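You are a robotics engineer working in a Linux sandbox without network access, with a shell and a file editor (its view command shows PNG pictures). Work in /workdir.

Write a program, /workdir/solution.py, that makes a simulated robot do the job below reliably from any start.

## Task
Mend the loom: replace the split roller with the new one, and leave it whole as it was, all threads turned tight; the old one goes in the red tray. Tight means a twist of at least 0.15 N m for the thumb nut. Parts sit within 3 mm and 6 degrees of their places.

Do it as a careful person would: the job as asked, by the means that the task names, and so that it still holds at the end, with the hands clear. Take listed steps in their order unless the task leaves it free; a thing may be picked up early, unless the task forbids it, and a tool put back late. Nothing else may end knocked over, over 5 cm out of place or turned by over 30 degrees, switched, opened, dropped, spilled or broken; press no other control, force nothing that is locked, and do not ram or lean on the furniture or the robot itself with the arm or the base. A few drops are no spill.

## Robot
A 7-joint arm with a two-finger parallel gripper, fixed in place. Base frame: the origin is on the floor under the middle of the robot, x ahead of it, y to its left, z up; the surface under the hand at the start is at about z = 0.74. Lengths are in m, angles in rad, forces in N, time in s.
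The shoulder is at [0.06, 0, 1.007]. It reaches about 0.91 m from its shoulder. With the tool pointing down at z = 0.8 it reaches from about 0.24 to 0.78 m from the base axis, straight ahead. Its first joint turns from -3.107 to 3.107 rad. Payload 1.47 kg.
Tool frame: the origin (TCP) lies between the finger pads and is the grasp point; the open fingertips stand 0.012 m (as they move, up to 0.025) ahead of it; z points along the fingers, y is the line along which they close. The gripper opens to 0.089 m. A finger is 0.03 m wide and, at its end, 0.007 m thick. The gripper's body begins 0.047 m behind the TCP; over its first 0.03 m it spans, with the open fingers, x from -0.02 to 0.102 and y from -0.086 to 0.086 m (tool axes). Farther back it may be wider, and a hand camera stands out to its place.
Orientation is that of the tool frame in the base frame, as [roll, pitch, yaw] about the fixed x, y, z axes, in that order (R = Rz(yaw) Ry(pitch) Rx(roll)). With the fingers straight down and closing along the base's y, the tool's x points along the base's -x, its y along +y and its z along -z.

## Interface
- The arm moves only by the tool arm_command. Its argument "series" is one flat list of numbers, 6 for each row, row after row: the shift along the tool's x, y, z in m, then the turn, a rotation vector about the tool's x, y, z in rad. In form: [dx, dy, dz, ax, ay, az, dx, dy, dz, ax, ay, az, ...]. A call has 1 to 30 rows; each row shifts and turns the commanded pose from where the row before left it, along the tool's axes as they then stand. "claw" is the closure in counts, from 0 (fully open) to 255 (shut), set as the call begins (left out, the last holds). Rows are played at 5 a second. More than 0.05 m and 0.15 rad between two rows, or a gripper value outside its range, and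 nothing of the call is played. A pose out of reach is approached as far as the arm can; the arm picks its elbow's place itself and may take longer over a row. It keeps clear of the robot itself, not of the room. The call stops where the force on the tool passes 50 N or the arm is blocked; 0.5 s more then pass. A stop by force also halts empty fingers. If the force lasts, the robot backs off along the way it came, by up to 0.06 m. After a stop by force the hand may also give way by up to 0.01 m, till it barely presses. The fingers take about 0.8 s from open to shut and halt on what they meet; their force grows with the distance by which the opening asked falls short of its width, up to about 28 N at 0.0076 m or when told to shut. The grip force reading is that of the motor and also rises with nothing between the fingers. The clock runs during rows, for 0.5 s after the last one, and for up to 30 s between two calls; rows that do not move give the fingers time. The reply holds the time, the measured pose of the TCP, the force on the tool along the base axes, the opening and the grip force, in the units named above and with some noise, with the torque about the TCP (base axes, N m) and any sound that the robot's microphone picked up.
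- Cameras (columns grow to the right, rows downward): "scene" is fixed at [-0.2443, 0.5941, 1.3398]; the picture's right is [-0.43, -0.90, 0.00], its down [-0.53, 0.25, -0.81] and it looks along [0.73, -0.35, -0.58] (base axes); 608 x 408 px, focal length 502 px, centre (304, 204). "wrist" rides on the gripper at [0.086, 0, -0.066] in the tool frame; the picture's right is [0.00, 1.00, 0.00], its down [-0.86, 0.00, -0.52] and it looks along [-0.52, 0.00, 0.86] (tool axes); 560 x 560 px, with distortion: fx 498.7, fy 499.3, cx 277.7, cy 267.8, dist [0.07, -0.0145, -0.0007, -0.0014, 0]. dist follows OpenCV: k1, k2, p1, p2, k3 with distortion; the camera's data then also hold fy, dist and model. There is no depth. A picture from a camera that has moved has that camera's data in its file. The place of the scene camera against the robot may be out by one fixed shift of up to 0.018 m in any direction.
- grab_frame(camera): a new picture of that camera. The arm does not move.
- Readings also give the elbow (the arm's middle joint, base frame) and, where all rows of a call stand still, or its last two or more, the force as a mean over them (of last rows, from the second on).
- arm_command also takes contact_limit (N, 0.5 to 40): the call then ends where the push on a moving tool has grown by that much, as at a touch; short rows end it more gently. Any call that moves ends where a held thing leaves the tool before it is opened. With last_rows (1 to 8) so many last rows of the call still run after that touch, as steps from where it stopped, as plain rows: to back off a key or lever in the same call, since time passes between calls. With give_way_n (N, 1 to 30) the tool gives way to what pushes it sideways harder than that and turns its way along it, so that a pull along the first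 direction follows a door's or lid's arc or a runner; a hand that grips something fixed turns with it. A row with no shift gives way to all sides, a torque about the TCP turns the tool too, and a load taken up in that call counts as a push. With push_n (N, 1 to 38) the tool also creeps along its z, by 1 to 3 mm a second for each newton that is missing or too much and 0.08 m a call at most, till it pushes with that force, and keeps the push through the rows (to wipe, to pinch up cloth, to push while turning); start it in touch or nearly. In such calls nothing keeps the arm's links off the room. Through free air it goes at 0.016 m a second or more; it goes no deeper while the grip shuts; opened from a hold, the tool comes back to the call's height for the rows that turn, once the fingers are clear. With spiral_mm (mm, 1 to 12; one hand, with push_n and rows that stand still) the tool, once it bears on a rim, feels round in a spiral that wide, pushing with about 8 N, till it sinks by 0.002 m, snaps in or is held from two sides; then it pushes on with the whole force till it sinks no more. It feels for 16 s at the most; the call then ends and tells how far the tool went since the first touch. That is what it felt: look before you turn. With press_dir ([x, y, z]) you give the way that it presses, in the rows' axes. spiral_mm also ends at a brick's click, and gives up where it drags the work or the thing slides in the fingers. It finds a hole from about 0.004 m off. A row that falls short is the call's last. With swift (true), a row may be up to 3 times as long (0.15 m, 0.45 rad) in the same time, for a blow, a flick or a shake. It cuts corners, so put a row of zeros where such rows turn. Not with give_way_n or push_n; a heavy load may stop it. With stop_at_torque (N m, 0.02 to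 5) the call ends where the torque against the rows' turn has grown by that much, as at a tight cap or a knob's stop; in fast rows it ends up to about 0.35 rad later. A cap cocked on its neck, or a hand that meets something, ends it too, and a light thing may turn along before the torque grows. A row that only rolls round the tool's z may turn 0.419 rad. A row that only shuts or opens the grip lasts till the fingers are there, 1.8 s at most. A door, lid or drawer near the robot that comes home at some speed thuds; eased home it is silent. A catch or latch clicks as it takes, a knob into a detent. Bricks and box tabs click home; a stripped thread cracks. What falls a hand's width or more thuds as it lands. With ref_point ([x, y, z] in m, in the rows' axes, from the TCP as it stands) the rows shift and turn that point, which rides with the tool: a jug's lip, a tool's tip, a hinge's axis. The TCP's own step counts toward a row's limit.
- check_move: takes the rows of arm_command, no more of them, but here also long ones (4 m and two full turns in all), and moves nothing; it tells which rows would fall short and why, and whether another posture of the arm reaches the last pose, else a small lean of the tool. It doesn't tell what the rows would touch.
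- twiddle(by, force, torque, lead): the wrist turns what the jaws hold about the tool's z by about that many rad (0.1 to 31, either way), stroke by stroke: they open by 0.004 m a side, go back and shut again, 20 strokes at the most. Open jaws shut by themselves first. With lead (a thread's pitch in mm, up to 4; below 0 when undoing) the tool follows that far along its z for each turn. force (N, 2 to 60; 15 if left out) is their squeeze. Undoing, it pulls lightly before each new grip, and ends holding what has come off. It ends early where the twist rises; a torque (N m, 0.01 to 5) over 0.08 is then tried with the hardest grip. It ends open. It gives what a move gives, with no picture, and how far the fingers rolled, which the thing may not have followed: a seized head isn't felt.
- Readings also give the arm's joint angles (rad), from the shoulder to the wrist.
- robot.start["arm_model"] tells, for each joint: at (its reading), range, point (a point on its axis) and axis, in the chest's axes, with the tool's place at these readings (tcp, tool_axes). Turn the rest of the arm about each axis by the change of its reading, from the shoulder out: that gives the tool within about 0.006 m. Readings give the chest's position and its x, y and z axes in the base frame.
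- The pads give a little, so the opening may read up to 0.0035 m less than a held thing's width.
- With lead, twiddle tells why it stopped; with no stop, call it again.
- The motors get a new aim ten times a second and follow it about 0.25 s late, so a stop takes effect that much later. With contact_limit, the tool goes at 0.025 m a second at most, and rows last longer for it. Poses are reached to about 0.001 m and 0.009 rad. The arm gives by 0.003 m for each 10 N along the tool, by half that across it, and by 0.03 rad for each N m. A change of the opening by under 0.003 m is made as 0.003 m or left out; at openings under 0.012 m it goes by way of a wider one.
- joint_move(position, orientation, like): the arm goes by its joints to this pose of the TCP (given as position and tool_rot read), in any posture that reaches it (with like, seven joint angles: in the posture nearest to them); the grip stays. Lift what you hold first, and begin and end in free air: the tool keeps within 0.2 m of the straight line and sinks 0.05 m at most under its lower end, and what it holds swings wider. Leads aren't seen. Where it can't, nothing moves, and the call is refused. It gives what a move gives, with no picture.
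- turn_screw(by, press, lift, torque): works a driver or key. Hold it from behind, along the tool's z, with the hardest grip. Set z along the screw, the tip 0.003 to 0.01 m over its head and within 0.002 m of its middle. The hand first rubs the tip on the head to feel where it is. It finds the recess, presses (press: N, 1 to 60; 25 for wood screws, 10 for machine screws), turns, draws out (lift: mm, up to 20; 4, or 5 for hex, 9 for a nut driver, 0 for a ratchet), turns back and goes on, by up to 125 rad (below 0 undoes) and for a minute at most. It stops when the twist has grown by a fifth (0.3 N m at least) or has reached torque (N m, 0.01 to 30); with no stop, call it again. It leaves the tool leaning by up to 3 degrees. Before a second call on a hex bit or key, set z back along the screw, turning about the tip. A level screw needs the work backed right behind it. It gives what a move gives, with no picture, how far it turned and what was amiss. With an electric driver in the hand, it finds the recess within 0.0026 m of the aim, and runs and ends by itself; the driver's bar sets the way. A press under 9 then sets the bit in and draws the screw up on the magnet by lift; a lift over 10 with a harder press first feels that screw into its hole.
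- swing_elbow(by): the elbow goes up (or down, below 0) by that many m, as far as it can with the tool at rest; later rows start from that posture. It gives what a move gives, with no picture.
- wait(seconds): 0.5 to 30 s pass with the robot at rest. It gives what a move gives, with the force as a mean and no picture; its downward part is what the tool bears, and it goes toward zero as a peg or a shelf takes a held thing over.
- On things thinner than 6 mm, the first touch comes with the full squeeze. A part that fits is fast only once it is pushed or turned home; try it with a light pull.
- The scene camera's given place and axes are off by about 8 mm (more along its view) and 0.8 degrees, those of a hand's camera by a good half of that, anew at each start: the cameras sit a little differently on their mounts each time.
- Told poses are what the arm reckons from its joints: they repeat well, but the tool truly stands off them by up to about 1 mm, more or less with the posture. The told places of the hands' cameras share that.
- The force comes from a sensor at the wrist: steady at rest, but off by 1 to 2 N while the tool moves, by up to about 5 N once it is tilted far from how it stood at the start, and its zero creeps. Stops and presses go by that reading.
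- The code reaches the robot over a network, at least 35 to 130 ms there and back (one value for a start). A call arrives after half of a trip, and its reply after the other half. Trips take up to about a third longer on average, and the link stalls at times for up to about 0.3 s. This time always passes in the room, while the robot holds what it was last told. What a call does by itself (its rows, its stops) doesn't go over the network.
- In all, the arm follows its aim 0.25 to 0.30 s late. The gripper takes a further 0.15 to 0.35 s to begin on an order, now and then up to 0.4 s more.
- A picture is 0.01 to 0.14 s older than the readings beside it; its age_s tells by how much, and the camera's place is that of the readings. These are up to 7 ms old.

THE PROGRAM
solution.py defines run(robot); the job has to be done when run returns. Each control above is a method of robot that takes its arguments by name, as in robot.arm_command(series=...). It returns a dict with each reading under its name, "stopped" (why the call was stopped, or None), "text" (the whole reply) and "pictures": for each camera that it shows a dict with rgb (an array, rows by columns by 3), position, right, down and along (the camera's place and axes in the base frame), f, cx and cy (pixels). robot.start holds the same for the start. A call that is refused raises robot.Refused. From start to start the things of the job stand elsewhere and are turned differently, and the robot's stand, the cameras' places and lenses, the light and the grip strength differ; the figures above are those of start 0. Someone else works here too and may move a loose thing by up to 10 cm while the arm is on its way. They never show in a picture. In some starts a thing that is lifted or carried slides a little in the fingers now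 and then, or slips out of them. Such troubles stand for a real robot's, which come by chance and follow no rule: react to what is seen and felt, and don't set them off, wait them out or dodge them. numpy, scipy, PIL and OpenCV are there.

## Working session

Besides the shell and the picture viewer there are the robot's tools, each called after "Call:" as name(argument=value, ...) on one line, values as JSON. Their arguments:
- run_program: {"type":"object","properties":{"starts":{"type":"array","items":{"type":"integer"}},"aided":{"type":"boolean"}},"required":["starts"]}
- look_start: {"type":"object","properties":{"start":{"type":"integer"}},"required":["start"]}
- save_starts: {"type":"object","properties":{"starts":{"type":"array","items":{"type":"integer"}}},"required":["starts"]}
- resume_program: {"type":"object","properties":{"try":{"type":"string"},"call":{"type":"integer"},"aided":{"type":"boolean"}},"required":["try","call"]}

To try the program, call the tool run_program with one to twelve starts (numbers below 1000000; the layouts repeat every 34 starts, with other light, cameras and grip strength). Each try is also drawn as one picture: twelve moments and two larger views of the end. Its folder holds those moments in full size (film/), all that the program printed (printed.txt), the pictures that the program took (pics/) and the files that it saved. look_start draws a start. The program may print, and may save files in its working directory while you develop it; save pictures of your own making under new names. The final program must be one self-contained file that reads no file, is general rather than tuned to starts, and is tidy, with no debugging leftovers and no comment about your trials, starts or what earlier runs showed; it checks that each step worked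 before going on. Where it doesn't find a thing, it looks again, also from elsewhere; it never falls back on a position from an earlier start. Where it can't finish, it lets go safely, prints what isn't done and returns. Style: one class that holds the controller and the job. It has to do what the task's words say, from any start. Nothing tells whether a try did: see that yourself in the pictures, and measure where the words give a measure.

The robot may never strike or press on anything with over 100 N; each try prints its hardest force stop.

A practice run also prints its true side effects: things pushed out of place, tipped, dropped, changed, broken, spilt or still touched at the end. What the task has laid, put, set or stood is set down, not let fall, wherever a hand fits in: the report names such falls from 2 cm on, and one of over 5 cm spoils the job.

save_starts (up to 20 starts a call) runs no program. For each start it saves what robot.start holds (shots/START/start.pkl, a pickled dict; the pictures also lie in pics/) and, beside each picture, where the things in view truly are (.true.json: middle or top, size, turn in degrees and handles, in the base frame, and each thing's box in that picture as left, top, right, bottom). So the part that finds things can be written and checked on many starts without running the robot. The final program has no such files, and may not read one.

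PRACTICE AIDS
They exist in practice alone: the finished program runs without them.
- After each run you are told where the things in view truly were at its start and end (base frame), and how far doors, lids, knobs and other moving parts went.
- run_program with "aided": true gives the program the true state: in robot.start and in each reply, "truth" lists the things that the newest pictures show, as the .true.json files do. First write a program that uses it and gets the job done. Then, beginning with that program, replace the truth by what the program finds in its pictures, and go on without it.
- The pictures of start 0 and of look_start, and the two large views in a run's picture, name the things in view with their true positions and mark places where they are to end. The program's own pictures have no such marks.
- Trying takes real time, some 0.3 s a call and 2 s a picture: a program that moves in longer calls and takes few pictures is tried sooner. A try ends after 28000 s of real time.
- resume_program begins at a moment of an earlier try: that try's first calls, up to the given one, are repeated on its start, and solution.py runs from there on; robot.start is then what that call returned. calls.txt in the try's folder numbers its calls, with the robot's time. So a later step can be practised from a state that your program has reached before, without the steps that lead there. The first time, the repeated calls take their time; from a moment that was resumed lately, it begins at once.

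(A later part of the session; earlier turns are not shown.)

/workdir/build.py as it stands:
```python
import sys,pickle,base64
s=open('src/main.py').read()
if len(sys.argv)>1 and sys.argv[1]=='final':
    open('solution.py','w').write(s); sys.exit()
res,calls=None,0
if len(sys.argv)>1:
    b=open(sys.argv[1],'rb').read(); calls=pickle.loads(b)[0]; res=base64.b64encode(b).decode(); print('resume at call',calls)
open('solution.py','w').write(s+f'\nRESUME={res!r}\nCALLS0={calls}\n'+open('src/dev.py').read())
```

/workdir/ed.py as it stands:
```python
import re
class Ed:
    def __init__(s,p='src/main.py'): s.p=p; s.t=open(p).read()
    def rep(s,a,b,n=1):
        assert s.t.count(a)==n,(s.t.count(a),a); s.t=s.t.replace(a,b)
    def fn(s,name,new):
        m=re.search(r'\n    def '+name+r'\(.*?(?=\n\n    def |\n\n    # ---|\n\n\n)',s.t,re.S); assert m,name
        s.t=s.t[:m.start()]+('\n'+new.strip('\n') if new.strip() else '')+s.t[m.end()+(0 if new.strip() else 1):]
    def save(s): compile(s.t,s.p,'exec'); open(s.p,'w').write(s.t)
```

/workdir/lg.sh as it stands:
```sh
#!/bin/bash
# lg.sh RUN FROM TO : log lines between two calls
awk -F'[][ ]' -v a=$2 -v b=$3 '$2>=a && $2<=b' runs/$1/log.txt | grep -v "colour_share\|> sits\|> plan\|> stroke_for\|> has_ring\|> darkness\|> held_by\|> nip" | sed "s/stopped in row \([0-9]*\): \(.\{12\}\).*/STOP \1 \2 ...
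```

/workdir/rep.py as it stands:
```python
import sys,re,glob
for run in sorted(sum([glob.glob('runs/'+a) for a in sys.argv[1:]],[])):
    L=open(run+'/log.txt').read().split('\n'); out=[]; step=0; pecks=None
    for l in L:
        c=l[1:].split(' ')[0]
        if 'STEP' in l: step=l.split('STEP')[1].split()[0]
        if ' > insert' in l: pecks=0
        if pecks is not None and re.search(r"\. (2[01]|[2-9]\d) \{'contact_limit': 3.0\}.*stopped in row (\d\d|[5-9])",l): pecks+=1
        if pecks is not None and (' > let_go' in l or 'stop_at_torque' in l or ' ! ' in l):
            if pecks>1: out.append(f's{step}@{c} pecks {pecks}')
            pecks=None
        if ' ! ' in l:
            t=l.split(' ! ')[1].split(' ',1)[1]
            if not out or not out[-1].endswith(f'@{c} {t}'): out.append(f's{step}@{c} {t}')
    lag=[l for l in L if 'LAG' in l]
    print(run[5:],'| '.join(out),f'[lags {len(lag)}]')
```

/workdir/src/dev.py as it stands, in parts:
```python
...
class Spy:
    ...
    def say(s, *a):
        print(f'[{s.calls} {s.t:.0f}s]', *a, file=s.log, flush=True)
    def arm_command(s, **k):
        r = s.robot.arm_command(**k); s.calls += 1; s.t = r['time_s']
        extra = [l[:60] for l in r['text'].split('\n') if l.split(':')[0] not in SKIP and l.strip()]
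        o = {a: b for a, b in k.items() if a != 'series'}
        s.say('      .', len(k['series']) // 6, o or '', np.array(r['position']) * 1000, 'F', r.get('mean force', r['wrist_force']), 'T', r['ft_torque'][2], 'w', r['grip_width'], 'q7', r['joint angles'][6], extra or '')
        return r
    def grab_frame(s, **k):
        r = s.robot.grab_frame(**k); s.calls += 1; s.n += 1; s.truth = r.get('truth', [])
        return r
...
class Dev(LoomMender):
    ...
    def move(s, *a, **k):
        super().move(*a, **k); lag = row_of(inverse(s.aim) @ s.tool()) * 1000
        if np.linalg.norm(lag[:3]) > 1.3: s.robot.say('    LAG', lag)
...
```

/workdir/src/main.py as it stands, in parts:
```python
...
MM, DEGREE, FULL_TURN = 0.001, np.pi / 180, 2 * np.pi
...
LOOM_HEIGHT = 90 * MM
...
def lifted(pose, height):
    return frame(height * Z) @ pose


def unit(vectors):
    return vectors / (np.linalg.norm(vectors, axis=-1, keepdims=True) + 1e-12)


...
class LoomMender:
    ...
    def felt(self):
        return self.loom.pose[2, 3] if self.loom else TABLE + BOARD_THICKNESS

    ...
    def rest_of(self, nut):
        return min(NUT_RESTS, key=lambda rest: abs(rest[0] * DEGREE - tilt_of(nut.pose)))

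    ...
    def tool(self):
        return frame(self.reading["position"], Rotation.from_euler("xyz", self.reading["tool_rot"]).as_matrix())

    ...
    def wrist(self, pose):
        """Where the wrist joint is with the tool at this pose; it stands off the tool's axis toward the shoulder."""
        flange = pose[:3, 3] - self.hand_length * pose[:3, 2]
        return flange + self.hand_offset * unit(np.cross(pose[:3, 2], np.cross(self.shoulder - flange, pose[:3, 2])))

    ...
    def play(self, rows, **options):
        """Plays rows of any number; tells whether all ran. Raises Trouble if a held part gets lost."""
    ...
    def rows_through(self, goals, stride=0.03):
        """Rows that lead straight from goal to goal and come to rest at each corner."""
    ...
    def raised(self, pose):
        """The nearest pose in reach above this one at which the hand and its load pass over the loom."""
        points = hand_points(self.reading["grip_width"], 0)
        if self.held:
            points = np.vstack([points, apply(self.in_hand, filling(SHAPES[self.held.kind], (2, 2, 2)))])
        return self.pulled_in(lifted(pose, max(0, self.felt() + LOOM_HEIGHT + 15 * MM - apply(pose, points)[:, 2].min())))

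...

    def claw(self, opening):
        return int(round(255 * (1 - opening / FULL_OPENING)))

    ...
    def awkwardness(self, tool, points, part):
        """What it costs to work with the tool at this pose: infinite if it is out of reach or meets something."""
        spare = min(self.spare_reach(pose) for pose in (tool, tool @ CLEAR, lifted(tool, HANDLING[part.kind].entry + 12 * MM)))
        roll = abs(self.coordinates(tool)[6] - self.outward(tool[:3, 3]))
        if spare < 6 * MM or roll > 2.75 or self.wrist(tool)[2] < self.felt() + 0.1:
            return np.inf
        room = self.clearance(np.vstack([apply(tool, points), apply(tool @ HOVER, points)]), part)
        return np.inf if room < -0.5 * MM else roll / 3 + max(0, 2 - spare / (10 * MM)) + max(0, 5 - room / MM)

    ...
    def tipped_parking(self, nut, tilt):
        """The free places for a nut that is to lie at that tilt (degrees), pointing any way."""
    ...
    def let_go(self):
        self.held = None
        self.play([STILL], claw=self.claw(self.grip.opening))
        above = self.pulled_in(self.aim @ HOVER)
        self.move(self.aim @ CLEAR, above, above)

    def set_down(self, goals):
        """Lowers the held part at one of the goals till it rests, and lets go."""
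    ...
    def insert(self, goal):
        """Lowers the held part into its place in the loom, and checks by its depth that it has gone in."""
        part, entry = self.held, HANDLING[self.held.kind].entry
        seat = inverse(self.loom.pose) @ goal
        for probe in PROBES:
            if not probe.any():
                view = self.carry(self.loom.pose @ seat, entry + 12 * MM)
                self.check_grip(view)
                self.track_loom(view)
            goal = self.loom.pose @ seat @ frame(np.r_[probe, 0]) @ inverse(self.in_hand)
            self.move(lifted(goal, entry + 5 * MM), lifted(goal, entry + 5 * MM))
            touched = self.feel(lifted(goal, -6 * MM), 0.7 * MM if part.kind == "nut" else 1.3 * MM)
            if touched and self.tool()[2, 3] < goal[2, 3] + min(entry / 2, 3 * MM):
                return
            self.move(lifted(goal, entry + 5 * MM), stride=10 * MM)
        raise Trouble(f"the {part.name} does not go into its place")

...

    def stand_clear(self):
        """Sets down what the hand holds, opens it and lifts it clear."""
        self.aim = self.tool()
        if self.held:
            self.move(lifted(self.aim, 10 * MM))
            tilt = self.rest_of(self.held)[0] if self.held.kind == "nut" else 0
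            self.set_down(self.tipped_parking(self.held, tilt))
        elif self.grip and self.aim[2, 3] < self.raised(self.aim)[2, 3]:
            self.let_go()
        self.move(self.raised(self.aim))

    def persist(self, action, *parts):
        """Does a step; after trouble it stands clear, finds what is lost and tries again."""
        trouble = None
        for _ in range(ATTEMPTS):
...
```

Call:
run_program(starts=[2,6,11,12,26,7,22,25], aided=true)

```text
start 2: the program ran to its end; ended at 921 s after 522 calls; force stops 0; side effects: none; picture: runs/023_start2/film.png
truly, at the start (base frame, m): roller middle [0.4, 0.569, 0.793], turned 45.0 degrees; spring bar middle [0.418, 0.551, 0.823], turned -45.0 degrees; roller middle [0.284, 0.597, 0.766], turned 4.0 degrees; spring bar middle [0.551, 0.418, 0.823], turned -45.0 degrees; thumb nut middle [0.379, 0.512, 0.834], turned -45.0 degrees; thumb nut middle [0.457, 0.59, 0.834], turned -45.0 degrees; thumb nut middle [0.512, 0.379, 0.834], turned -45.0 degrees; thumb nut middle [0.59, 0.457, 0.834], turned -45.0 degrees; split roller middle [0.569, 0.4, 0.793], turned 45.0 degrees; scrap tray top [0.679, 0.283, 0.756], turned -45.0 degrees; green project board middle [0.474, 0.445, 0.748], turned -45.0 degrees; loom frame middle [0.484, 0.484, 0.793], turned -45.0 degrees; red tray middle [0.679, 0.283, 0.763], turned -45.0 degrees
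truly, at the end (base frame, m): roller middle [0.402, 0.567, 0.793], turned 45.0 degrees; spring bar middle [0.421, 0.548, 0.823], turned -45.0 degrees; roller middle [0.573, 0.397, 0.793], turned -135.0 degrees; spring bar middle [0.555, 0.416, 0.823], turned -45.0 degrees; thumb nut middle [0.382, 0.509, 0.834], turned -67.0 degrees; thumb nut middle [0.46, 0.587, 0.834], turned -68.0 degrees; thumb nut middle [0.515, 0.377, 0.834], turned 160.0 degrees; thumb nut middle [0.593, 0.455, 0.834], turned 159.0 degrees; split roller middle [0.68, 0.283, 0.77], turned 45.0 degrees; scrap tray top [0.679, 0.283, 0.756], turned -45.0 degrees; loom frame middle [0.488, 0.482, 0.793], turned -45.0 degrees; green project board middle [0.474, 0.445, 0.748], turned -45.0 degrees; red tray middle [0.679, 0.283, 0.763], turned -45.0 degrees; leaflet middle [0.738, 0.65, 0.873], turned -54.0 degrees
Trying again: the spring bar does not go into its place.
Trying again: the spring bar slipped out of the fingers.
The loom is mended.

start 6: the program ran to its end; ended at 833 s after 461 calls; force stops 0; side effects: none; picture: runs/023_start6/film.png
truly, at the start (base frame, m): roller middle [0.435, 0.534, 0.793], turned 45.0 degrees; spring bar middle [0.453, 0.515, 0.823], turned -45.0 degrees; roller middle [0.284, 0.622, 0.766], turned 23.0 degrees; spring bar middle [0.586, 0.383, 0.823], turned -45.0 degrees; thumb nut middle [0.414, 0.477, 0.834], turned -45.0 degrees; thumb nut middle [0.492, 0.554, 0.834], turned -45.0 degrees; thumb nut middle [0.547, 0.344, 0.834], turned -45.0 degrees; thumb nut middle [0.625, 0.421, 0.834], turned -45.0 degrees; split roller middle [0.605, 0.364, 0.793], turned 45.0 degrees; scrap tray top [0.714, 0.247, 0.756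], turned -45.0 degrees
truly, at the end (base frame, m): roller middle [0.434, 0.532, 0.793], turned 44.0 degrees; spring bar middle [0.452, 0.514, 0.823], turned -46.0 degrees; roller middle [0.601, 0.36, 0.793], turned 44.0 degrees; spring bar middle [0.583, 0.379, 0.823], turned -46.0 degrees; thumb nut middle [0.413, 0.475, 0.834], turned -65.0 degrees; thumb nut middle [0.491, 0.552, 0.834], turned -67.0 degrees; thumb nut middle [0.544, 0.341, 0.834], turned 173.0 degrees; thumb nut middle [0.623, 0.418, 0.834], turned 55.0 degrees; split roller middle [0.712, 0.246, 0.77], turned 45.0 degrees; scrap tray top [0.714, 0.248, 0.756], turned -45.0 degrees; loom frame middle [0.518, 0.447, 0.793], turned -46.0 degrees; green project board middle [0.509, 0.41, 0.748], turned -45.0 degrees; red tray middle [0.714, 0.248, 0.763], turned -45.0 degrees; leaflet middle [0.786, 0.615, 0.873], turned -39.0 degrees
The loom is mended.

start 11: the program ran to its end; ended at 743 s after 425 calls; force stops 0; side effects: none; picture: runs/023_start11/film.png
truly, at the start (base frame, m): roller middle [0.4, 0.569, 0.793], turned 45.0 degrees; spring bar middle [0.418, 0.551, 0.823], turned -45.0 degrees; roller middle [0.325, 0.619, 0.766], turned -134.0 degrees; spring bar middle [0.551, 0.418, 0.823], turned -45.0 degrees; thumb nut middle [0.379, 0.512, 0.834], turned -45.0 degrees; thumb nut middle [0.457, 0.59, 0.834], turned -45.0 degrees; thumb nut middle [0.512, 0.379, 0.834], turned -45.0 degrees; thumb nut middle [0.59, 0.457, 0.834], turned -45.0 degrees; split roller middle [0.569, 0.4, 0.793], turned 45.0 degrees; scrap tray top [0.679, 0.283, 0.756], turned -45.0 degrees
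truly, at the end (base frame, m): roller middle [0.397, 0.571, 0.793], turned 45.0 degrees; spring bar middle [0.416, 0.552, 0.823], turned -45.0 degrees; roller middle [0.566, 0.4, 0.793], turned -135.0 degrees; spring bar middle [0.547, 0.419, 0.823], turned -45.0 degrees; thumb nut middle [0.377, 0.514, 0.834], turned -69.0 degrees; thumb nut middle [0.455, 0.591, 0.834], turned -69.0 degrees; thumb nut middle [0.509, 0.38, 0.834], turned 158.0 degrees; thumb nut middle [0.587, 0.458, 0.834], turned 160.0 degrees; split roller middle [0.677, 0.284, 0.77], turned 45.0 degrees; scrap tray top [0.679, 0.283, 0.756], turned -45.0 degrees; loom frame middle [0.482, 0.486, 0.793], turned -45.0 degrees; green project board middle [0.474, 0.446, 0.748], turned -45.0 degrees; leaflet middle [0.666, 0.637, 0.873], turned -44.0 degrees; red tray middle [0.679, 0.283, 0.763], turned -45.0 degrees
The loom is mended.

start 12: the program ran to its end; ended at 818 s after 457 calls; force stops 0; side effects: none; picture: runs/023_start12/film.png
truly, at the start (base frame, m): roller middle [0.4, 0.569, 0.793], turned 45.0 degrees; spring bar middle [0.418, 0.551, 0.823], turned -45.0 degrees; roller middle [0.33, 0.583, 0.766], turned -135.0 degrees; spring bar middle [0.551, 0.418, 0.823], turned -45.0 degrees; thumb nut middle [0.379, 0.512, 0.834], turned -45.0 degrees; thumb nut middle [0.457, 0.59, 0.834], turned -45.0 degrees; thumb nut middle [0.512, 0.379, 0.834], turned -45.0 degrees; thumb nut middle [0.59, 0.457, 0.834], turned -45.0 degrees; split roller middle [0.569, 0.4, 0.793], turned 45.0 degrees; scrap tray top [0.679, 0.283, 0.756], turned -45.0 degrees
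truly, at the end (base frame, m): roller middle [0.402, 0.569, 0.793], turned 45.0 degrees; spring bar middle [0.42, 0.551, 0.823], turned -45.0 degrees; roller middle [0.571, 0.399, 0.793], turned -135.0 degrees; spring bar middle [0.552, 0.417, 0.823], turned -45.0 degrees; thumb nut middle [0.381, 0.512, 0.834], turned -67.0 degrees; thumb nut middle [0.459, 0.59, 0.834], turned -66.0 degrees; thumb nut middle [0.514, 0.379, 0.834], turned 70.0 degrees; thumb nut middle [0.592, 0.456, 0.834], turned 160.0 degrees; split roller middle [0.681, 0.282, 0.77], turned 45.0 degrees; scrap tray top [0.679, 0.283, 0.756], turned -45.0 degrees; loom frame middle [0.486, 0.484, 0.793], turned -45.0 degrees; green project board middle [0.474, 0.445, 0.748], turned -45.0 degrees; red tray middle [0.679, 0.283, 0.763], turned -45.0 degrees; leaflet middle [0.726, 0.656, 0.873], turned -28.0 degrees
Trying again: the thumb nut slipped out of the fingers.
Trying again: the thumb nut slipped out of the fingers.
The loom is mended.

start 26: the program ran to its end; ended at 728 s after 421 calls; force stops 0; side effects: none; picture: runs/023_start26/film.png
truly, at the start (base frame, m): roller middle [0.364, 0.534, 0.793], turned 45.0 degrees; spring bar middle [0.383, 0.515, 0.823], turned -45.0 degrees; roller middle [0.303, 0.689, 0.766], turned 54.0 degrees; spring bar middle [0.515, 0.383, 0.823], turned -45.0 degrees; thumb nut middle [0.344, 0.477, 0.834], turned -45.0 degrees; thumb nut middle [0.421, 0.554, 0.834], turned -45.0 degrees; thumb nut middle [0.477, 0.344, 0.834], turned -45.0 degrees; thumb nut middle [0.554, 0.421, 0.834], turned -45.0 degrees; split roller middle [0.534, 0.364, 0.793], turned 45.0 degrees; scrap tray top [0.643, 0.247, 0.756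], turned -45.0 degrees; red tray middle [0.643, 0.247, 0.763], turned -45.0 degrees; green project board middle [0.438, 0.41, 0.748], turned -45.0 degrees; loom frame middle [0.449, 0.449, 0.793], turned -45.0 degrees
truly, at the end (base frame, m): roller middle [0.365, 0.535, 0.793], turned 45.0 degrees; spring bar middle [0.384, 0.516, 0.823], turned -45.0 degrees; roller middle [0.536, 0.365, 0.793], turned 45.0 degrees; spring bar middle [0.518, 0.384, 0.823], turned -45.0 degrees; thumb nut middle [0.346, 0.477, 0.834], turned -65.0 degrees; thumb nut middle [0.423, 0.555, 0.834], turned -67.0 degrees; thumb nut middle [0.479, 0.345, 0.834], turned 158.0 degrees; thumb nut middle [0.557, 0.423, 0.834], turned 160.0 degrees; split roller middle [0.645, 0.248, 0.77], turned 45.0 degrees; loom frame middle [0.451, 0.45, 0.793], turned -45.0 degrees; green project board middle [0.438, 0.41, 0.748], turned -45.0 degrees; red tray middle [0.644, 0.248, 0.763], turned -45.0 degrees; leaflet middle [0.758, 0.584, 0.873], turned -52.0 degrees
The loom is mended.

start 7: the program ran to its end; ended at 810 s after 451 calls; force stops 0; side effects: none; picture: runs/023_start7/film.png
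truly, at the start (base frame, m): roller middle [0.364, 0.605, 0.793], turned 45.0 degrees; spring bar middle [0.383, 0.586, 0.823], turned -45.0 degrees; roller middle [0.307, 0.711, 0.766], turned 116.0 degrees; spring bar middle [0.515, 0.453, 0.823], turned -45.0 degrees; thumb nut middle [0.344, 0.547, 0.834], turned -45.0 degrees; thumb nut middle [0.421, 0.625, 0.834], turned -45.0 degrees; thumb nut middle [0.477, 0.414, 0.834], turned -45.0 degrees; thumb nut middle [0.554, 0.492, 0.834], turned -45.0 degrees; split roller middle [0.534, 0.435, 0.793], turned 45.0 degrees; scrap tray top [0.643, 0.318, 0.756], turned -45.0 degrees; red tray middle [0.643, 0.318, 0.763], turned -45.0 degrees
truly, at the end (base frame, m): roller middle [0.363, 0.607, 0.793], turned 45.0 degrees; spring bar middle [0.381, 0.588, 0.823], turned -45.0 degrees; roller middle [0.532, 0.437, 0.793], turned 45.0 degrees; spring bar middle [0.513, 0.456, 0.823], turned -45.0 degrees; thumb nut middle [0.342, 0.55, 0.834], turned -67.0 degrees; thumb nut middle [0.42, 0.627, 0.834], turned -68.0 degrees; thumb nut middle [0.475, 0.417, 0.834], turned 120.0 degrees; thumb nut middle [0.553, 0.494, 0.834], turned 166.0 degrees; split roller middle [0.643, 0.32, 0.77], turned 45.0 degrees; loom frame middle [0.447, 0.522, 0.793], turned -45.0 degrees; green project board middle [0.438, 0.481, 0.748], turned -45.0 degrees; red tray middle [0.643, 0.319, 0.763], turned -45.0 degrees; leaflet middle [0.654, 0.706, 0.873], turned -31.0 degrees
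Trying again: the fingers did not close on the thumb nut.
The loom is mended.

start 22: the program ran to its end; ended at 276 s after 133 calls; force stops 0; side effects: none; picture: runs/023_start22/film.png
truly, at the start (base frame, m): roller middle [0.435, 0.534, 0.793], turned 45.0 degrees; spring bar middle [0.453, 0.515, 0.823], turned -45.0 degrees; roller middle [0.281, 0.657, 0.766], turned -79.0 degrees; spring bar middle [0.586, 0.383, 0.823], turned -45.0 degrees; thumb nut middle [0.414, 0.477, 0.834], turned -45.0 degrees; thumb nut middle [0.492, 0.554, 0.834], turned -45.0 degrees; thumb nut middle [0.547, 0.344, 0.834], turned -45.0 degrees; thumb nut middle [0.625, 0.421, 0.834], turned -45.0 degrees; split roller middle [0.604, 0.364, 0.793], turned 45.0 degrees; scrap tray top [0.714, 0.247, 0.756], turned -45.0 degrees
truly, at the end (base frame, m): roller middle [0.434, 0.535, 0.793], turned 45.0 degrees; spring bar middle [0.453, 0.516, 0.823], turned -45.0 degrees; roller middle [0.281, 0.657, 0.766], turned -79.0 degrees; spring bar middle [0.586, 0.383, 0.823], turned -45.0 degrees; thumb nut middle [0.414, 0.477, 0.834], turned -45.0 degrees; thumb nut middle [0.492, 0.555, 0.834], turned -45.0 degrees; thumb nut middle [0.464, 0.282, 0.76], turned -23.0 degrees; scrap tray top [0.714, 0.248, 0.756], turned -45.0 degrees; green project board middle [0.509, 0.41, 0.748], turned -45.0 degrees; loom frame middle [0.519, 0.45, 0.793], turned -45.0 degrees; red tray middle [0.714, 0.248, 0.763], turned -45.0 degrees
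Trying again: the thumb nut slipped out of the fingers.
Trying again: the arm did not arrive: out of reach.
Trying again: the arm did not arrive: out of reach.
Trying again: the arm did not arrive: out of reach.
Trying again: the arm did not arrive: out of reach.
Trying again: the arm did not arrive: out of reach.
Trying again: the arm did not arrive: out of reach.
Trying again: the arm did not arrive: out of reach.
Trying again: the arm did not arrive: out of reach.
Trying again: the arm did not arrive: out of reach.
Stopped: the arm did not arrive: out of reach. Not done: take off the near thumb nut; take off the far thumb nut; take off the spring bar; lay the split roller in the tray; put in the new roller; put back the spring bar; screw on the far thumb nut; screw on the near thumb nut; tighten a thumb nut at the other end; tighten a thumb nut at the other end; check the result.

start 25: the program ran to its end; ended at 893 s after 486 calls; force stops 0; side effects: none; picture: runs/023_start25/film.png
truly, at the start (base frame, m): roller middle [0.364, 0.463, 0.793], turned 45.0 degrees; spring bar middle [0.383, 0.445, 0.823], turned -45.0 degrees; roller middle [0.552, 0.557, 0.754], turned -43.0 degrees; spring bar middle [0.515, 0.312, 0.823], turned -45.0 degrees; thumb nut middle [0.344, 0.406, 0.834], turned -45.0 degrees; thumb nut middle [0.421, 0.484, 0.834], turned -45.0 degrees; thumb nut middle [0.477, 0.273, 0.834], turned -45.0 degrees; thumb nut middle [0.554, 0.351, 0.834], turned -45.0 degrees; split roller middle [0.534, 0.293, 0.793], turned 45.0 degrees; scrap tray top [0.643, 0.177, 0.756], turned -45.0 degrees; red tray middle [0.643, 0.177, 0.763], turned -45.0 degrees
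truly, at the end (base frame, m): roller middle [0.365, 0.461, 0.793], turned 44.0 degrees; spring bar middle [0.382, 0.442, 0.823], turned -46.0 degrees; roller middle [0.531, 0.288, 0.793], turned -136.0 degrees; spring bar middle [0.513, 0.307, 0.823], turned -46.0 degrees; thumb nut middle [0.343, 0.404, 0.834], turned -69.0 degrees; thumb nut middle [0.422, 0.481, 0.834], turned -69.0 degrees; thumb nut middle [0.474, 0.269, 0.834], turned 162.0 degrees; thumb nut middle [0.553, 0.346, 0.834], turned 153.0 degrees; split roller middle [0.643, 0.176, 0.77], turned 45.0 degrees; scrap tray top [0.644, 0.177, 0.756], turned -45.0 degrees; loom frame middle [0.448, 0.375, 0.793], turned -46.0 degrees; green project board middle [0.438, 0.339, 0.748], turned -45.0 degrees; red tray middle [0.644, 0.177, 0.763], turned -45.0 degrees; leaflet middle [0.704, 0.556, 0.873], turned -48.0 degrees
Trying again: the thumb nut slipped out of the fingers.
Trying again: the spring bar slipped out of the fingers.
Trying again: the spring bar slipped out of the fingers.
The loom is mended.
```

```bash
cd /workdir && python rep.py '023_*'; python drops.py '023_*' | cut -c1-170; ./lg.sh 023_start22 94 133 200 | grep -v "snap\|> examine\|= examine\|= sits" | tail -42
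```

```text
023_start11  [lags 0]
023_start12 s2@78 the thumb nut slipped out of the fingers| s8@245 pecks 2| s9@318 the thumb nut slipped out of the fingers [lags 1]
023_start2 s7@284 pecks 9| s7@284 the spring bar does not go into its place| s7@300 the spring bar slipped out of the fingers| s9@422 pecks 2 [lags 1]
023_start22 s2@86 the thumb nut slipped out of the fingers| s2@116 the arm did not arrive: out of reach| s2@118 the arm did not arrive: out of reach| s2@120 the arm did not arrive: out of reach| s2@122 the arm did not arrive: out of reach| s2@124 the arm did not arrive: out of reach| s2@126 the arm did not arrive: out of reach| s2@128 the arm did not arrive: out of reach| s2@130 the arm did not arrive: out of reach| s2@132 the arm did not arrive: out of reach [lags 0]
023_start25 s3@159 the thumb nut slipped out of the fingers| s4@213 the spring bar slipped out of the fingers| s4@225 the spring bar slipped out of the fingers [lags 2]
023_start26  [lags 0]
023_start6  [lags 1]
023_start7 s9@317 the fingers did not close on the thumb nut| s9@351 pecks 3 [lags 0]
023_start12 [78 168s thumb nut 30 ['row 30'] hand [  99. -135.  108.] -> (array([ 100., -134.,    7.]), 157.0, 0)
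023_start12 [318 591s thumb nut 30 ['row 23'] hand [ 96. -85. 133.] -> (array([ 99., -96.,   8.]), -86.0, 0)
023_start2 [300 534s spring bar 12 ['row 4'] hand [  3.   1. 133.] -> (array([ 1.,  1., 28.]), -3.0, 0)
023_start22 [86 191s thumb nut 30 ['row 24'] hand [  99. -125.  134.] -> (array([  83., -162.,    8.]), -92.0, 180)
023_start25 [159 306s thumb nut 26 ['row 21'] hand [ 178. -133.  134.] -> (array([ 162., -132.,   12.]), 155.0, 90)
023_start25 [213 417s spring bar 8 ['row 7'] hand [ 95.  -0. 113.] -> (array([93.,  0., 71.]), 0.0, 0)
023_start25 [225 435s spring bar 11 ['row 7'] hand [  1.   1. 132.] -> (array([29.,  5., 27.]), 0.0, 0)
[117 261s] . 1 [469.2 269. 927.6] F [-0.18, 0.1, -0.43] T -0.02 w 0.0888 q7 -2.011 
[117 261s] > relocate thumb nut
[118 262s] . 7 {'claw': 0} [471. 270.1 928.6] F [-0.3, 0.0, -0.3] T -0.02 w 0.0888 q7 -2.028 ['out of reach, approached as far as the arm can: row 1 (row 1']
[118 262s] ! relocate the arm did not arrive: out of reach
[118 262s] > stand_clear
[119 263s] . 1 [471. 270.1 928.6] F [-0.35, -0.04, -0.42] T -0.02 w 0.0888 q7 -2.026 
[119 263s] > relocate thumb nut
[120 264s] . 7 {'claw': 0} [471.8 271.2 928.6] F [-0.2, -0.2, -0.6] T -0.01 w 0.0888 q7 -2.032 ['out of reach, approached as far as the arm can: row 1 (row 1']
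[120 264s] ! relocate the arm did not arrive: out of reach
[120 264s] > stand_clear
[121 265s] . 1 [471.8 271.2 928.6] F [-0.42, -0.09, -0.59] T -0.02 w 0.0888 q7 -2.032 
[121 265s] > relocate thumb nut
[122 266s] . 7 {'claw': 0} [473.3 271.8 928.9] F [-0.4, -0.3, -0.5] T 0.0 w 0.0888 q7 -2.044 ['out of reach, approached as far as the arm can: row 1 (row 1']
[122 266s] ! relocate the arm did not arrive: out of reach
[122 266s] > stand_clear
[123 266s] . 1 [473.7 271.5 929. ] F [-0.22, -0.12, -0.56] T 0.0 w 0.0888 q7 -2.044 
[123 266s] > relocate thumb nut
[124 267s] . 6 {'claw': 0} [474.9 273. 929.5] F [-0.6, 0.0, -0.4] T -0.01 w 0.0888 q7 -2.058 ['out of reach, approached as far as the arm can: row 1 (row 1']
[124 267s] ! relocate the arm did not arrive: out of reach
[124 267s] > stand_clear
[125 268s] . 1 [474.9 273. 929.6] F [-0.48, 0.08, -0.45] T -0.01 w 0.0888 q7 -2.058 
[125 268s] > relocate thumb nut
[126 269s] . 6 {'claw': 0} [476.8 273.7 930.5] F [-0.2, 0.3, -0.6] T -0.01 w 0.0888 q7 -2.075 ['out of reach, approached as far as the arm can: row 1 (row 1']
[126 269s] ! relocate the arm did not arrive: out of reach
[126 269s] > stand_clear
[127 270s] . 1 [476.8 273.6 930.5] F [-0.31, 0.18, -0.5] T -0.01 w 0.0888 q7 -2.075 
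[127 270s] > relocate thumb nut
[128 271s] . 6 {'claw': 0} [478.3 275.2 931. ] F [-0.3, -0.1, -0.4] T -0.01 w 0.0888 q7 -2.077 ['out of reach, approached as far as the arm can: row 1 (row 1']
[128 271s] ! relocate the arm did not arrive: out of reach
[128 271s] > stand_clear
[129 272s] . 1 [478.2 275. 931.1] F [-0.21, 0.0, -0.36] T -0.01 w 0.0888 q7 -2.077 
[129 272s] > relocate thumb nut
[130 273s] . 6 {'claw': 0} [480.1 276.1 932.3] F [0.1, 0.2, -0.4] T -0.02 w 0.0888 q7 -2.086 ['out of reach, approached as far as the arm can: row 1 (row 1']
[130 273s] ! relocate the arm did not arrive: out of reach
[130 273s] > stand_clear
[131 274s] . 1 [480. 276.2 932.3] F [0.02, 0.32, -0.39] T -0.02 w 0.0888 q7 -2.086 
[131 274s] > relocate thumb nut
[132 274s] . 6 {'claw': 0} [481.1 277.3 932.4] F [-0.1, 0.4, -0.6] T -0.02 w 0.0888 q7 -2.103 ['out of reach, approached as far as the arm can: row 1 (row 1']
[132 274s] ! relocate the arm did not arrive: out of reach
[132 274s] > stand_clear
[133 275s] . 1 [481.1 277.3 932.4] F [-0.1, 0.25, -0.52] T -0.02 w 0.0888 q7 -2.103 
[133 275s] END
```

```bash
cd /workdir && ./lg.sh 023_start22 95 116 200 | grep -v "snap\|> examine\|= examine\|= sits"; grep "^\[116 " runs/023_start22/log.txt | head -1;  ./lg.sh 023_start2 217 240 150 | grep -v "snap\|> examine\|= examine\|= sits"
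```

```text
[96 214s] . 18 {'claw': 0} [429.1 254.7 931. ] F [-0.62, 0.98, -0.84] T -0.14 w 0.0888 q7 -0.044 
[97 214s] recognise [23, 24, 25] thumb nut ('at', array([462.6, 278. , 767.8]), 'tilt', 180.0, 'err', array([-0.4, 1. , -0.2])) cpu 5.6
[97 214s] > lay_aside thumb nut
[97 214s] plan 4.4 [ 0. -6.3 -12.4 3002. -0. 0. ] 0.041 spin -0.0 cpu 0.8
[97 214s] > take thumb nut
[98 225s] . 18 {'claw': 137} [475.5 270.6 840.3] F [-0.22, 0.29, -0.56] T -0.01 w 0.0416 q7 0.963 
[99 225s] fit [26] nut 1 0.66 moved [-0.2 0.1 -0. 0. 0. 0. ] err [-0.6 0.9 -0.2]
[100 226s] . 2 [471. 273.9 805.2] F [-0.7, 0.2, -0.2] T 0.0 w 0.0416 q7 0.962 
[101 228s] . 9 {'cl': 3.0} [467.7 275. 779.9] F [-0.3, 0.0, -0.2] T -0.01 w 0.0416 q7 0.96 
[102 230s] . 1 {'claw': 255} [468. 275.1 780.4] F [-0.36, 0.27, -0.15] T 0.0 w 0.024 q7 0.96 
[103 230s] fit [27] nut 1 0.53 moved [0.2 0. 0.9 0. 0. 0. ] err [-1.1 2.6 -1.1]
[103 230s] in hand vs aim [ 0.2 0. 0.9 -0. -0. 0. ] vs first 
[104 231s] . 3 {'cl': 5} [467.7 274.9 788.1] F [-0.9, 0.3, -0.6] T 0.0 w 0.024 q7 0.962 
[104 231s] > set_down
[105 238s] . 29 [465.7 283.6 807.9] F [-1.08, 2.17, -1.73] T -0.39 w 0.024 q7 -3.058 
[107 241s] . 8 {'cl': 3.0} [465.4 283.2 783.7] F [-1.6, 1.9, -1.5] T -0.41 w 0.024 q7 -3.07 
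[108 243s] . 15 {'cl': 3.0} [465.9 283.6 776.5] F [-1.1, 2.3, -1.0] T -0.38 w 0.024 q7 -3.065 ['STOP 9 the force on
[109 244s] . 9 {'cl': 3.0} [465.7 283.6 776.4] F [-1.2, 2.0, -0.3] T -0.39 w 0.024 q7 -3.068 ['STOP 3 the force on
[109 244s] > let_go
[110 246s] . 1 {'claw': 137} [465.7 283.5 776.3] F [-1.22, 2.06, -0.99] T -0.41 w 0.0412 q7 -3.068 
[111 248s] . 6 [426.1 244.8 799.9] F [-1.59, 1.92, -0.91] T -0.37 w 0.0412 q7 -3.056 
[111 248s] > find thumb nut
[112 251s] . 12 {'claw': 0} [ 438.3 267.4 1010.5] F [-0.91, 0.5, -0.81] T -0.12 w 0.0888 q7 -2.402 
[113 251s] recognise [29] thumb nut ('at', array([462.6, 282. , 752.1]), 'tilt', 0.0, 'err', array([-1.4, -0. , 0.1])) cpu 1.9
[114 257s] . 18 {'claw': 0} [493.3 239.1 928.8] F [0.21, 0.0, -0.18] T -0.01 w 0.0888 q7 -1.1 
[116 260s] . 25 {'claw': 0} [469.1 269.1 927.5] F [-0.1, 0.2, -0.5] T -0.02 w 0.0888 q7 -2.012 ['out of reach, approached as far as the arm can: row 9 (row 9']
[116 260s] ! examine the arm did not arrive: out of reach
[116 260s] ! find the arm did not arrive: out of reach
[116 260s] ! lay_aside the arm did not arrive: out of reach
[116 260s] > stand_clear
[116 260s]       . 25 {'claw': 0} [469.1 269.1 927.5] F [-0.1, 0.2, -0.5] T -0.02 w 0.0888 q7 -2.012 ['out of reach, approached as far as the arm can: row 9 (row 9']
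[217 415s] . 10 {'claw': 163} [487.6 482.6 855.8] F [-0.3, 0.52, -0.52] T 0.01 w 0.0323 q7 0.267 
[218 415s] fit [47] bar 1 0.54 moved [ 0. -0.2 0. 0. 0. 0.2] err [ 0.7 -1.5 -1.2]
[219 416s] . 2 [487. 482.2 821.6] F [0.0, 0.5, 0.5] T 0.02 w 0.0323 q7 0.279 
[220 418s] . 9 {'cl': 3.0} [487.4 482.3 795.4] F [-0.3, 0.5, -0.1] T 0.01 w 0.0323 q7 0.288 
[221 420s] . 1 {'claw': 255} [487.5 482.3 795.5] F [-0.28, 0.46, -0.09] T 0.01 w 0.016 q7 0.286 
[222 421s] . 3 {'cl': 5} [487.6 482.3 803.9] F [-0.5, 0.4, -0.7] T 0.02 w 0.016 q7 0.284 
[222 421s] > insert
[223 424s] . 12 [551.9 415.4 871.9] F [-0.17, 0.54, -0.68] T 0.01 w 0.016 q7 0.115 
[224 424s] fit [48] bar 1 0.4 moved [ -0.4 -1. -3.8 -40.6 0. 3.1] err [ 1.4 -1.2 1.2]
[224 424s] in hand vs aim [ -0.4 -1. -3.8 -40.6 0. 3.1] vs first 
[224 424s] fit [48] frame 6 0.62 moved [ 0.1 0.1 0. 0. 0. -0.9] err [ 1.3 -1.6 -0.6]
[225 425s] . 3 [552.6 415.1 868.7] F [-0.28, 0.49, -0.68] T 0.02 w 0.016 q7 0.129 
[226 427s] . 25 {'cl': 3.0} [552.3 415.4 864.4] F [-0.6, 0.5, -0.4] T 0.03 w 0.016 q7 0.133 ['STOP 6 the force on
[227 431s] . 21 {'cl': 3.0} [551.8 415.9 848.3] F [-1.0, 0.5, 0.6] T 0.01 w 0.016 q7 0.138 ['STOP 16 the force on
[228 432s] . 9 {'cl': 3.0} [552. 415.9 848.2] F [-0.8, 0.5, 0.5] T 0.02 w 0.016 q7 0.136 ['STOP 4 the force on
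[229 434s] . 3 [552.6 415. 868.6] F [-0.7, 0.4, -1.0] T 0.01 w 0.016 q7 0.127 
[230 434s] . 1 [553.1 416.3 869.4] F [-0.4, 0.4, -0.5] T 0.01 w 0.016 q7 0.127 
[231 436s] . 25 {'cl': 3.0} [553.1 416.2 869.3] F [-0.4, 0.5, 0.7] T 0.01 w 0.016 q7 0.127 ['STOP 4 the force on
[232 436s] . 1 [553.1 416.2 869.3] F [-0.4, 0.5, 0.4] T 0.01 w 0.016 q7 0.127 
[233 437s] . 1 [552.4 414.2 869.3] F [-0.6, 0.2, -0.4] T 0.03 w 0.016 q7 0.12 
[234 442s] . 25 {'cl': 3.0} [551.6 414.8 848.2] F [-0.6, 0.3, 0.6] T 0.01 w 0.016 q7 0.127 ['STOP 20 the force on
[235 443s] . 9 {'cl': 3.0} [551.6 414.8 848.2] F [-0.5, 0.5, 0.6] T 0.01 w 0.016 q7 0.126 ['STOP 4 the force on
[236 444s] . 3 [551.7 414. 869.2] F [-0.5, 0.7, -0.8] T 0.02 w 0.016 q7 0.117 
[237 445s] . 1 [553.6 414.1 869.3] F [-0.4, 0.5, -0.3] T 0.02 w 0.016 q7 0.113 
[238 447s] . 25 {'cl': 3.0} [553.5 414.1 869.2] F [-0.3, 0.5, 0.7] T 0.02 w 0.016 q7 0.113 ['STOP 4 the force on
[239 448s] . 1 [553.4 414.1 869.2] F [-0.4, 0.5, 0.5] T 0.02 w 0.016 q7 0.113 
[240 448s] . 1 [551.5 416.2 868.9] F [-0.4, 0.6, -0.4] T 0.02 w 0.016 q7 0.124 
```

```bash
cd /workdir && cat > solution.py <<'E'
import numpy as np
np.set_printoptions(suppress=True,precision=2)
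def run(robot):
    s=robot.start
    print(s['joint angles'],s['elbow'],s['position'],s['tool_rot'])
    r=robot.arm_command(series=[0,0,-0.03,0,0,0]*3)
    print(r['text'])
    try:
        r=robot.joint_move(position=[0.42,0.33,1.065],orientation=[3.141,0,3.141],like=[0.712,0.03,0.033,1.724,-0.003,1.384,-2.398])
        print(r['text'])
    except robot.Refused as e: print('refused',e)
E
```

```text
(no output)
```

Call:
resume_program(try="023_start22", call=116, aided=true)

```text
start 22: the program ran to its end; ended at 265 s after 2 calls; force stops 0; side effects: none; picture: runs/024_start22/film.png
truly, at the start (base frame, m): roller middle [0.435, 0.534, 0.793], turned 45.0 degrees; spring bar middle [0.453, 0.515, 0.823], turned -45.0 degrees; roller middle [0.281, 0.657, 0.766], turned -79.0 degrees; spring bar middle [0.586, 0.383, 0.823], turned -45.0 degrees; thumb nut middle [0.414, 0.477, 0.834], turned -45.0 degrees; thumb nut middle [0.492, 0.554, 0.834], turned -45.0 degrees; thumb nut middle [0.547, 0.344, 0.834], turned -45.0 degrees; thumb nut middle [0.625, 0.421, 0.834], turned -45.0 degrees; split roller middle [0.604, 0.364, 0.793], turned 45.0 degrees; scrap tray top [0.714, 0.247, 0.756], turned -45.0 degrees
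truly, at the end (base frame, m): roller middle [0.434, 0.535, 0.793], turned 45.0 degrees; spring bar middle [0.453, 0.516, 0.823], turned -45.0 degrees; roller middle [0.281, 0.657, 0.766], turned -79.0 degrees; spring bar middle [0.586, 0.383, 0.823], turned -45.0 degrees; thumb nut middle [0.414, 0.477, 0.834], turned -45.0 degrees; thumb nut middle [0.492, 0.555, 0.834], turned -45.0 degrees; thumb nut middle [0.464, 0.282, 0.76], turned -23.0 degrees; thumb nut middle [0.625, 0.422, 0.834], turned -45.0 degrees; split roller middle [0.604, 0.365, 0.793], turned 45.0 degrees; scrap tray top [0.714, 0.248, 0.756], turned -45.0 degrees; loom frame middle [0.519, 0.45, 0.793], turned -45.0 degrees; green project board middle [0.509, 0.41, 0.748], turned -45.0 degrees; red tray middle [0.714, 0.248, 0.763], turned -45.0 degrees
[3.058, -1.196, -1.541, 1.393, 1.932, -1.656, -2.012] [0.3352, 0.0302, 1.1159] [0.469, 0.269, 0.9277] [-3.137, -0.005, 0.202]
time_s: 260.9
position: [0.4681, 0.2671, 0.9473]
tool_rot: [-3.138, -0.007, 0.201]
wrist_force: [-0.2, 0.0, -0.4]
ft_torque: [0.0, -0.03, -0.01]
grip_width: 0.0888
grasp_force: 0.0
joint angles: [3.065, -1.138, -1.564, 1.356, 1.99, -1.66, -2.04]
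elbow: [0.3291, 0.0319, 1.1299]
out of reach, approached as far as the arm can: row 1 (row 1: joint 1, 6 at its end (1 is at the shoulder); short by 0.011 m and 0.0 rad)
joints allow a turn about the tool's z of: [5.061, -0.873]
chest position: [0.0, 0.0001, 1.007]
chest axes: [[1.0, 0.0, 0.0], [0.0, 1.0, 0.0], [0.0, 0.0, 1.0]]
time_s: 265.4
position: [0.4205, 0.3294, 1.0645]
tool_rot: [-3.142, 0.0, 3.14]
wrist_force: [0.0, 0.0, -0.6]
ft_torque: [0.0, 0.0, 0.0]
grip_width: 0.0888
grasp_force: 0.0
joint angles: [0.864, 0.031, -0.126, 1.724, 0.003, 1.386, -2.403]
elbow: [0.105, 0.0421, 1.2979]
chest position: [0.0, 0.0001, 1.007]
chest axes: [[1.0, 0.0, 0.0], [0.0, 1.0, 0.0], [0.0, 0.0, 1.0]]
```

```bash
cd /workdir && python - <<'E'
from ed import Ed
e=Ed()
e.rep("min(entry / 2, 3 * MM):","min(entry / 2, 8 * MM):")
e.rep('''        if spare < 6 * MM or roll > 2.75 or self.wrist(tool)[2] < self.felt() + 0.1:
            return np.inf
''','''        # Leaning far outward, the hand would pass through the line of the forearm and flip the wrist.
        lean = tool[:2, 2] @ unit((tool[:3, 3] - self.shoulder)[:2])
        if spare < 6 * MM or roll > 2.75 or lean > 0.6 or self.wrist(tool)[2] < self.felt() + 0.1:
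            return np.inf
''')
e.rep('''    def claw(self, opening):''','''    def unwind(self):
        """Brings an arm that has wound itself up back to the posture in which it began."""
        start = self.robot.start
        if abs(np.subtract(self.reading["joint angles"], start["joint angles"]))[[2, 4]].max() > 1.4:
            self.play(self.rows_through([lifted(self.raised(self.aim), 0.1)]))
            self.reading = self.robot.joint_move(position=start["position"], orientation=start["tool_rot"],
                                                 like=start["joint angles"])
            self.aim = self.tool()

    def claw(self, opening):''')
e.fn('stand_clear','''
    def stand_clear(self):
        """Sets down what the hand holds, opens it and lifts it clear."""
        self.aim = self.tool()
        if self.held:
            self.move(lifted(self.aim, 10 * MM))
            self.unwind()
            tilt = self.rest_of(self.held)[0] if self.held.kind == "nut" else 0
            self.set_down(self.tipped_parking(self.held, tilt))
        elif self.grip and self.aim[2, 3] < self.felt() + LOOM_HEIGHT + 30 * MM:
            self.let_go()
        self.unwind()
        self.move(self.raised(self.aim))
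''')
e.save()
s=open('src/dev.py').read()
s=s.replace("    def grab_frame(s","""    def joint_move(s, **k):
        r = s.robot.joint_move(**k); s.calls += 1; s.say(' ! joint_move joint_move', r['stopped']); return r
    def grab_frame(s""")
s=s.replace("'q7', r['joint angles'][6],","'q7', r['joint angles'][6], 'Q' + str(np.round(r['joint angles'], 1)) if max(abs(r['joint angles'][2]), abs(r['joint angles'][4])) > 0.9 else '',")
open('src/dev.py','w').write(s)
E
python build.py
```

```text
(no output)
```

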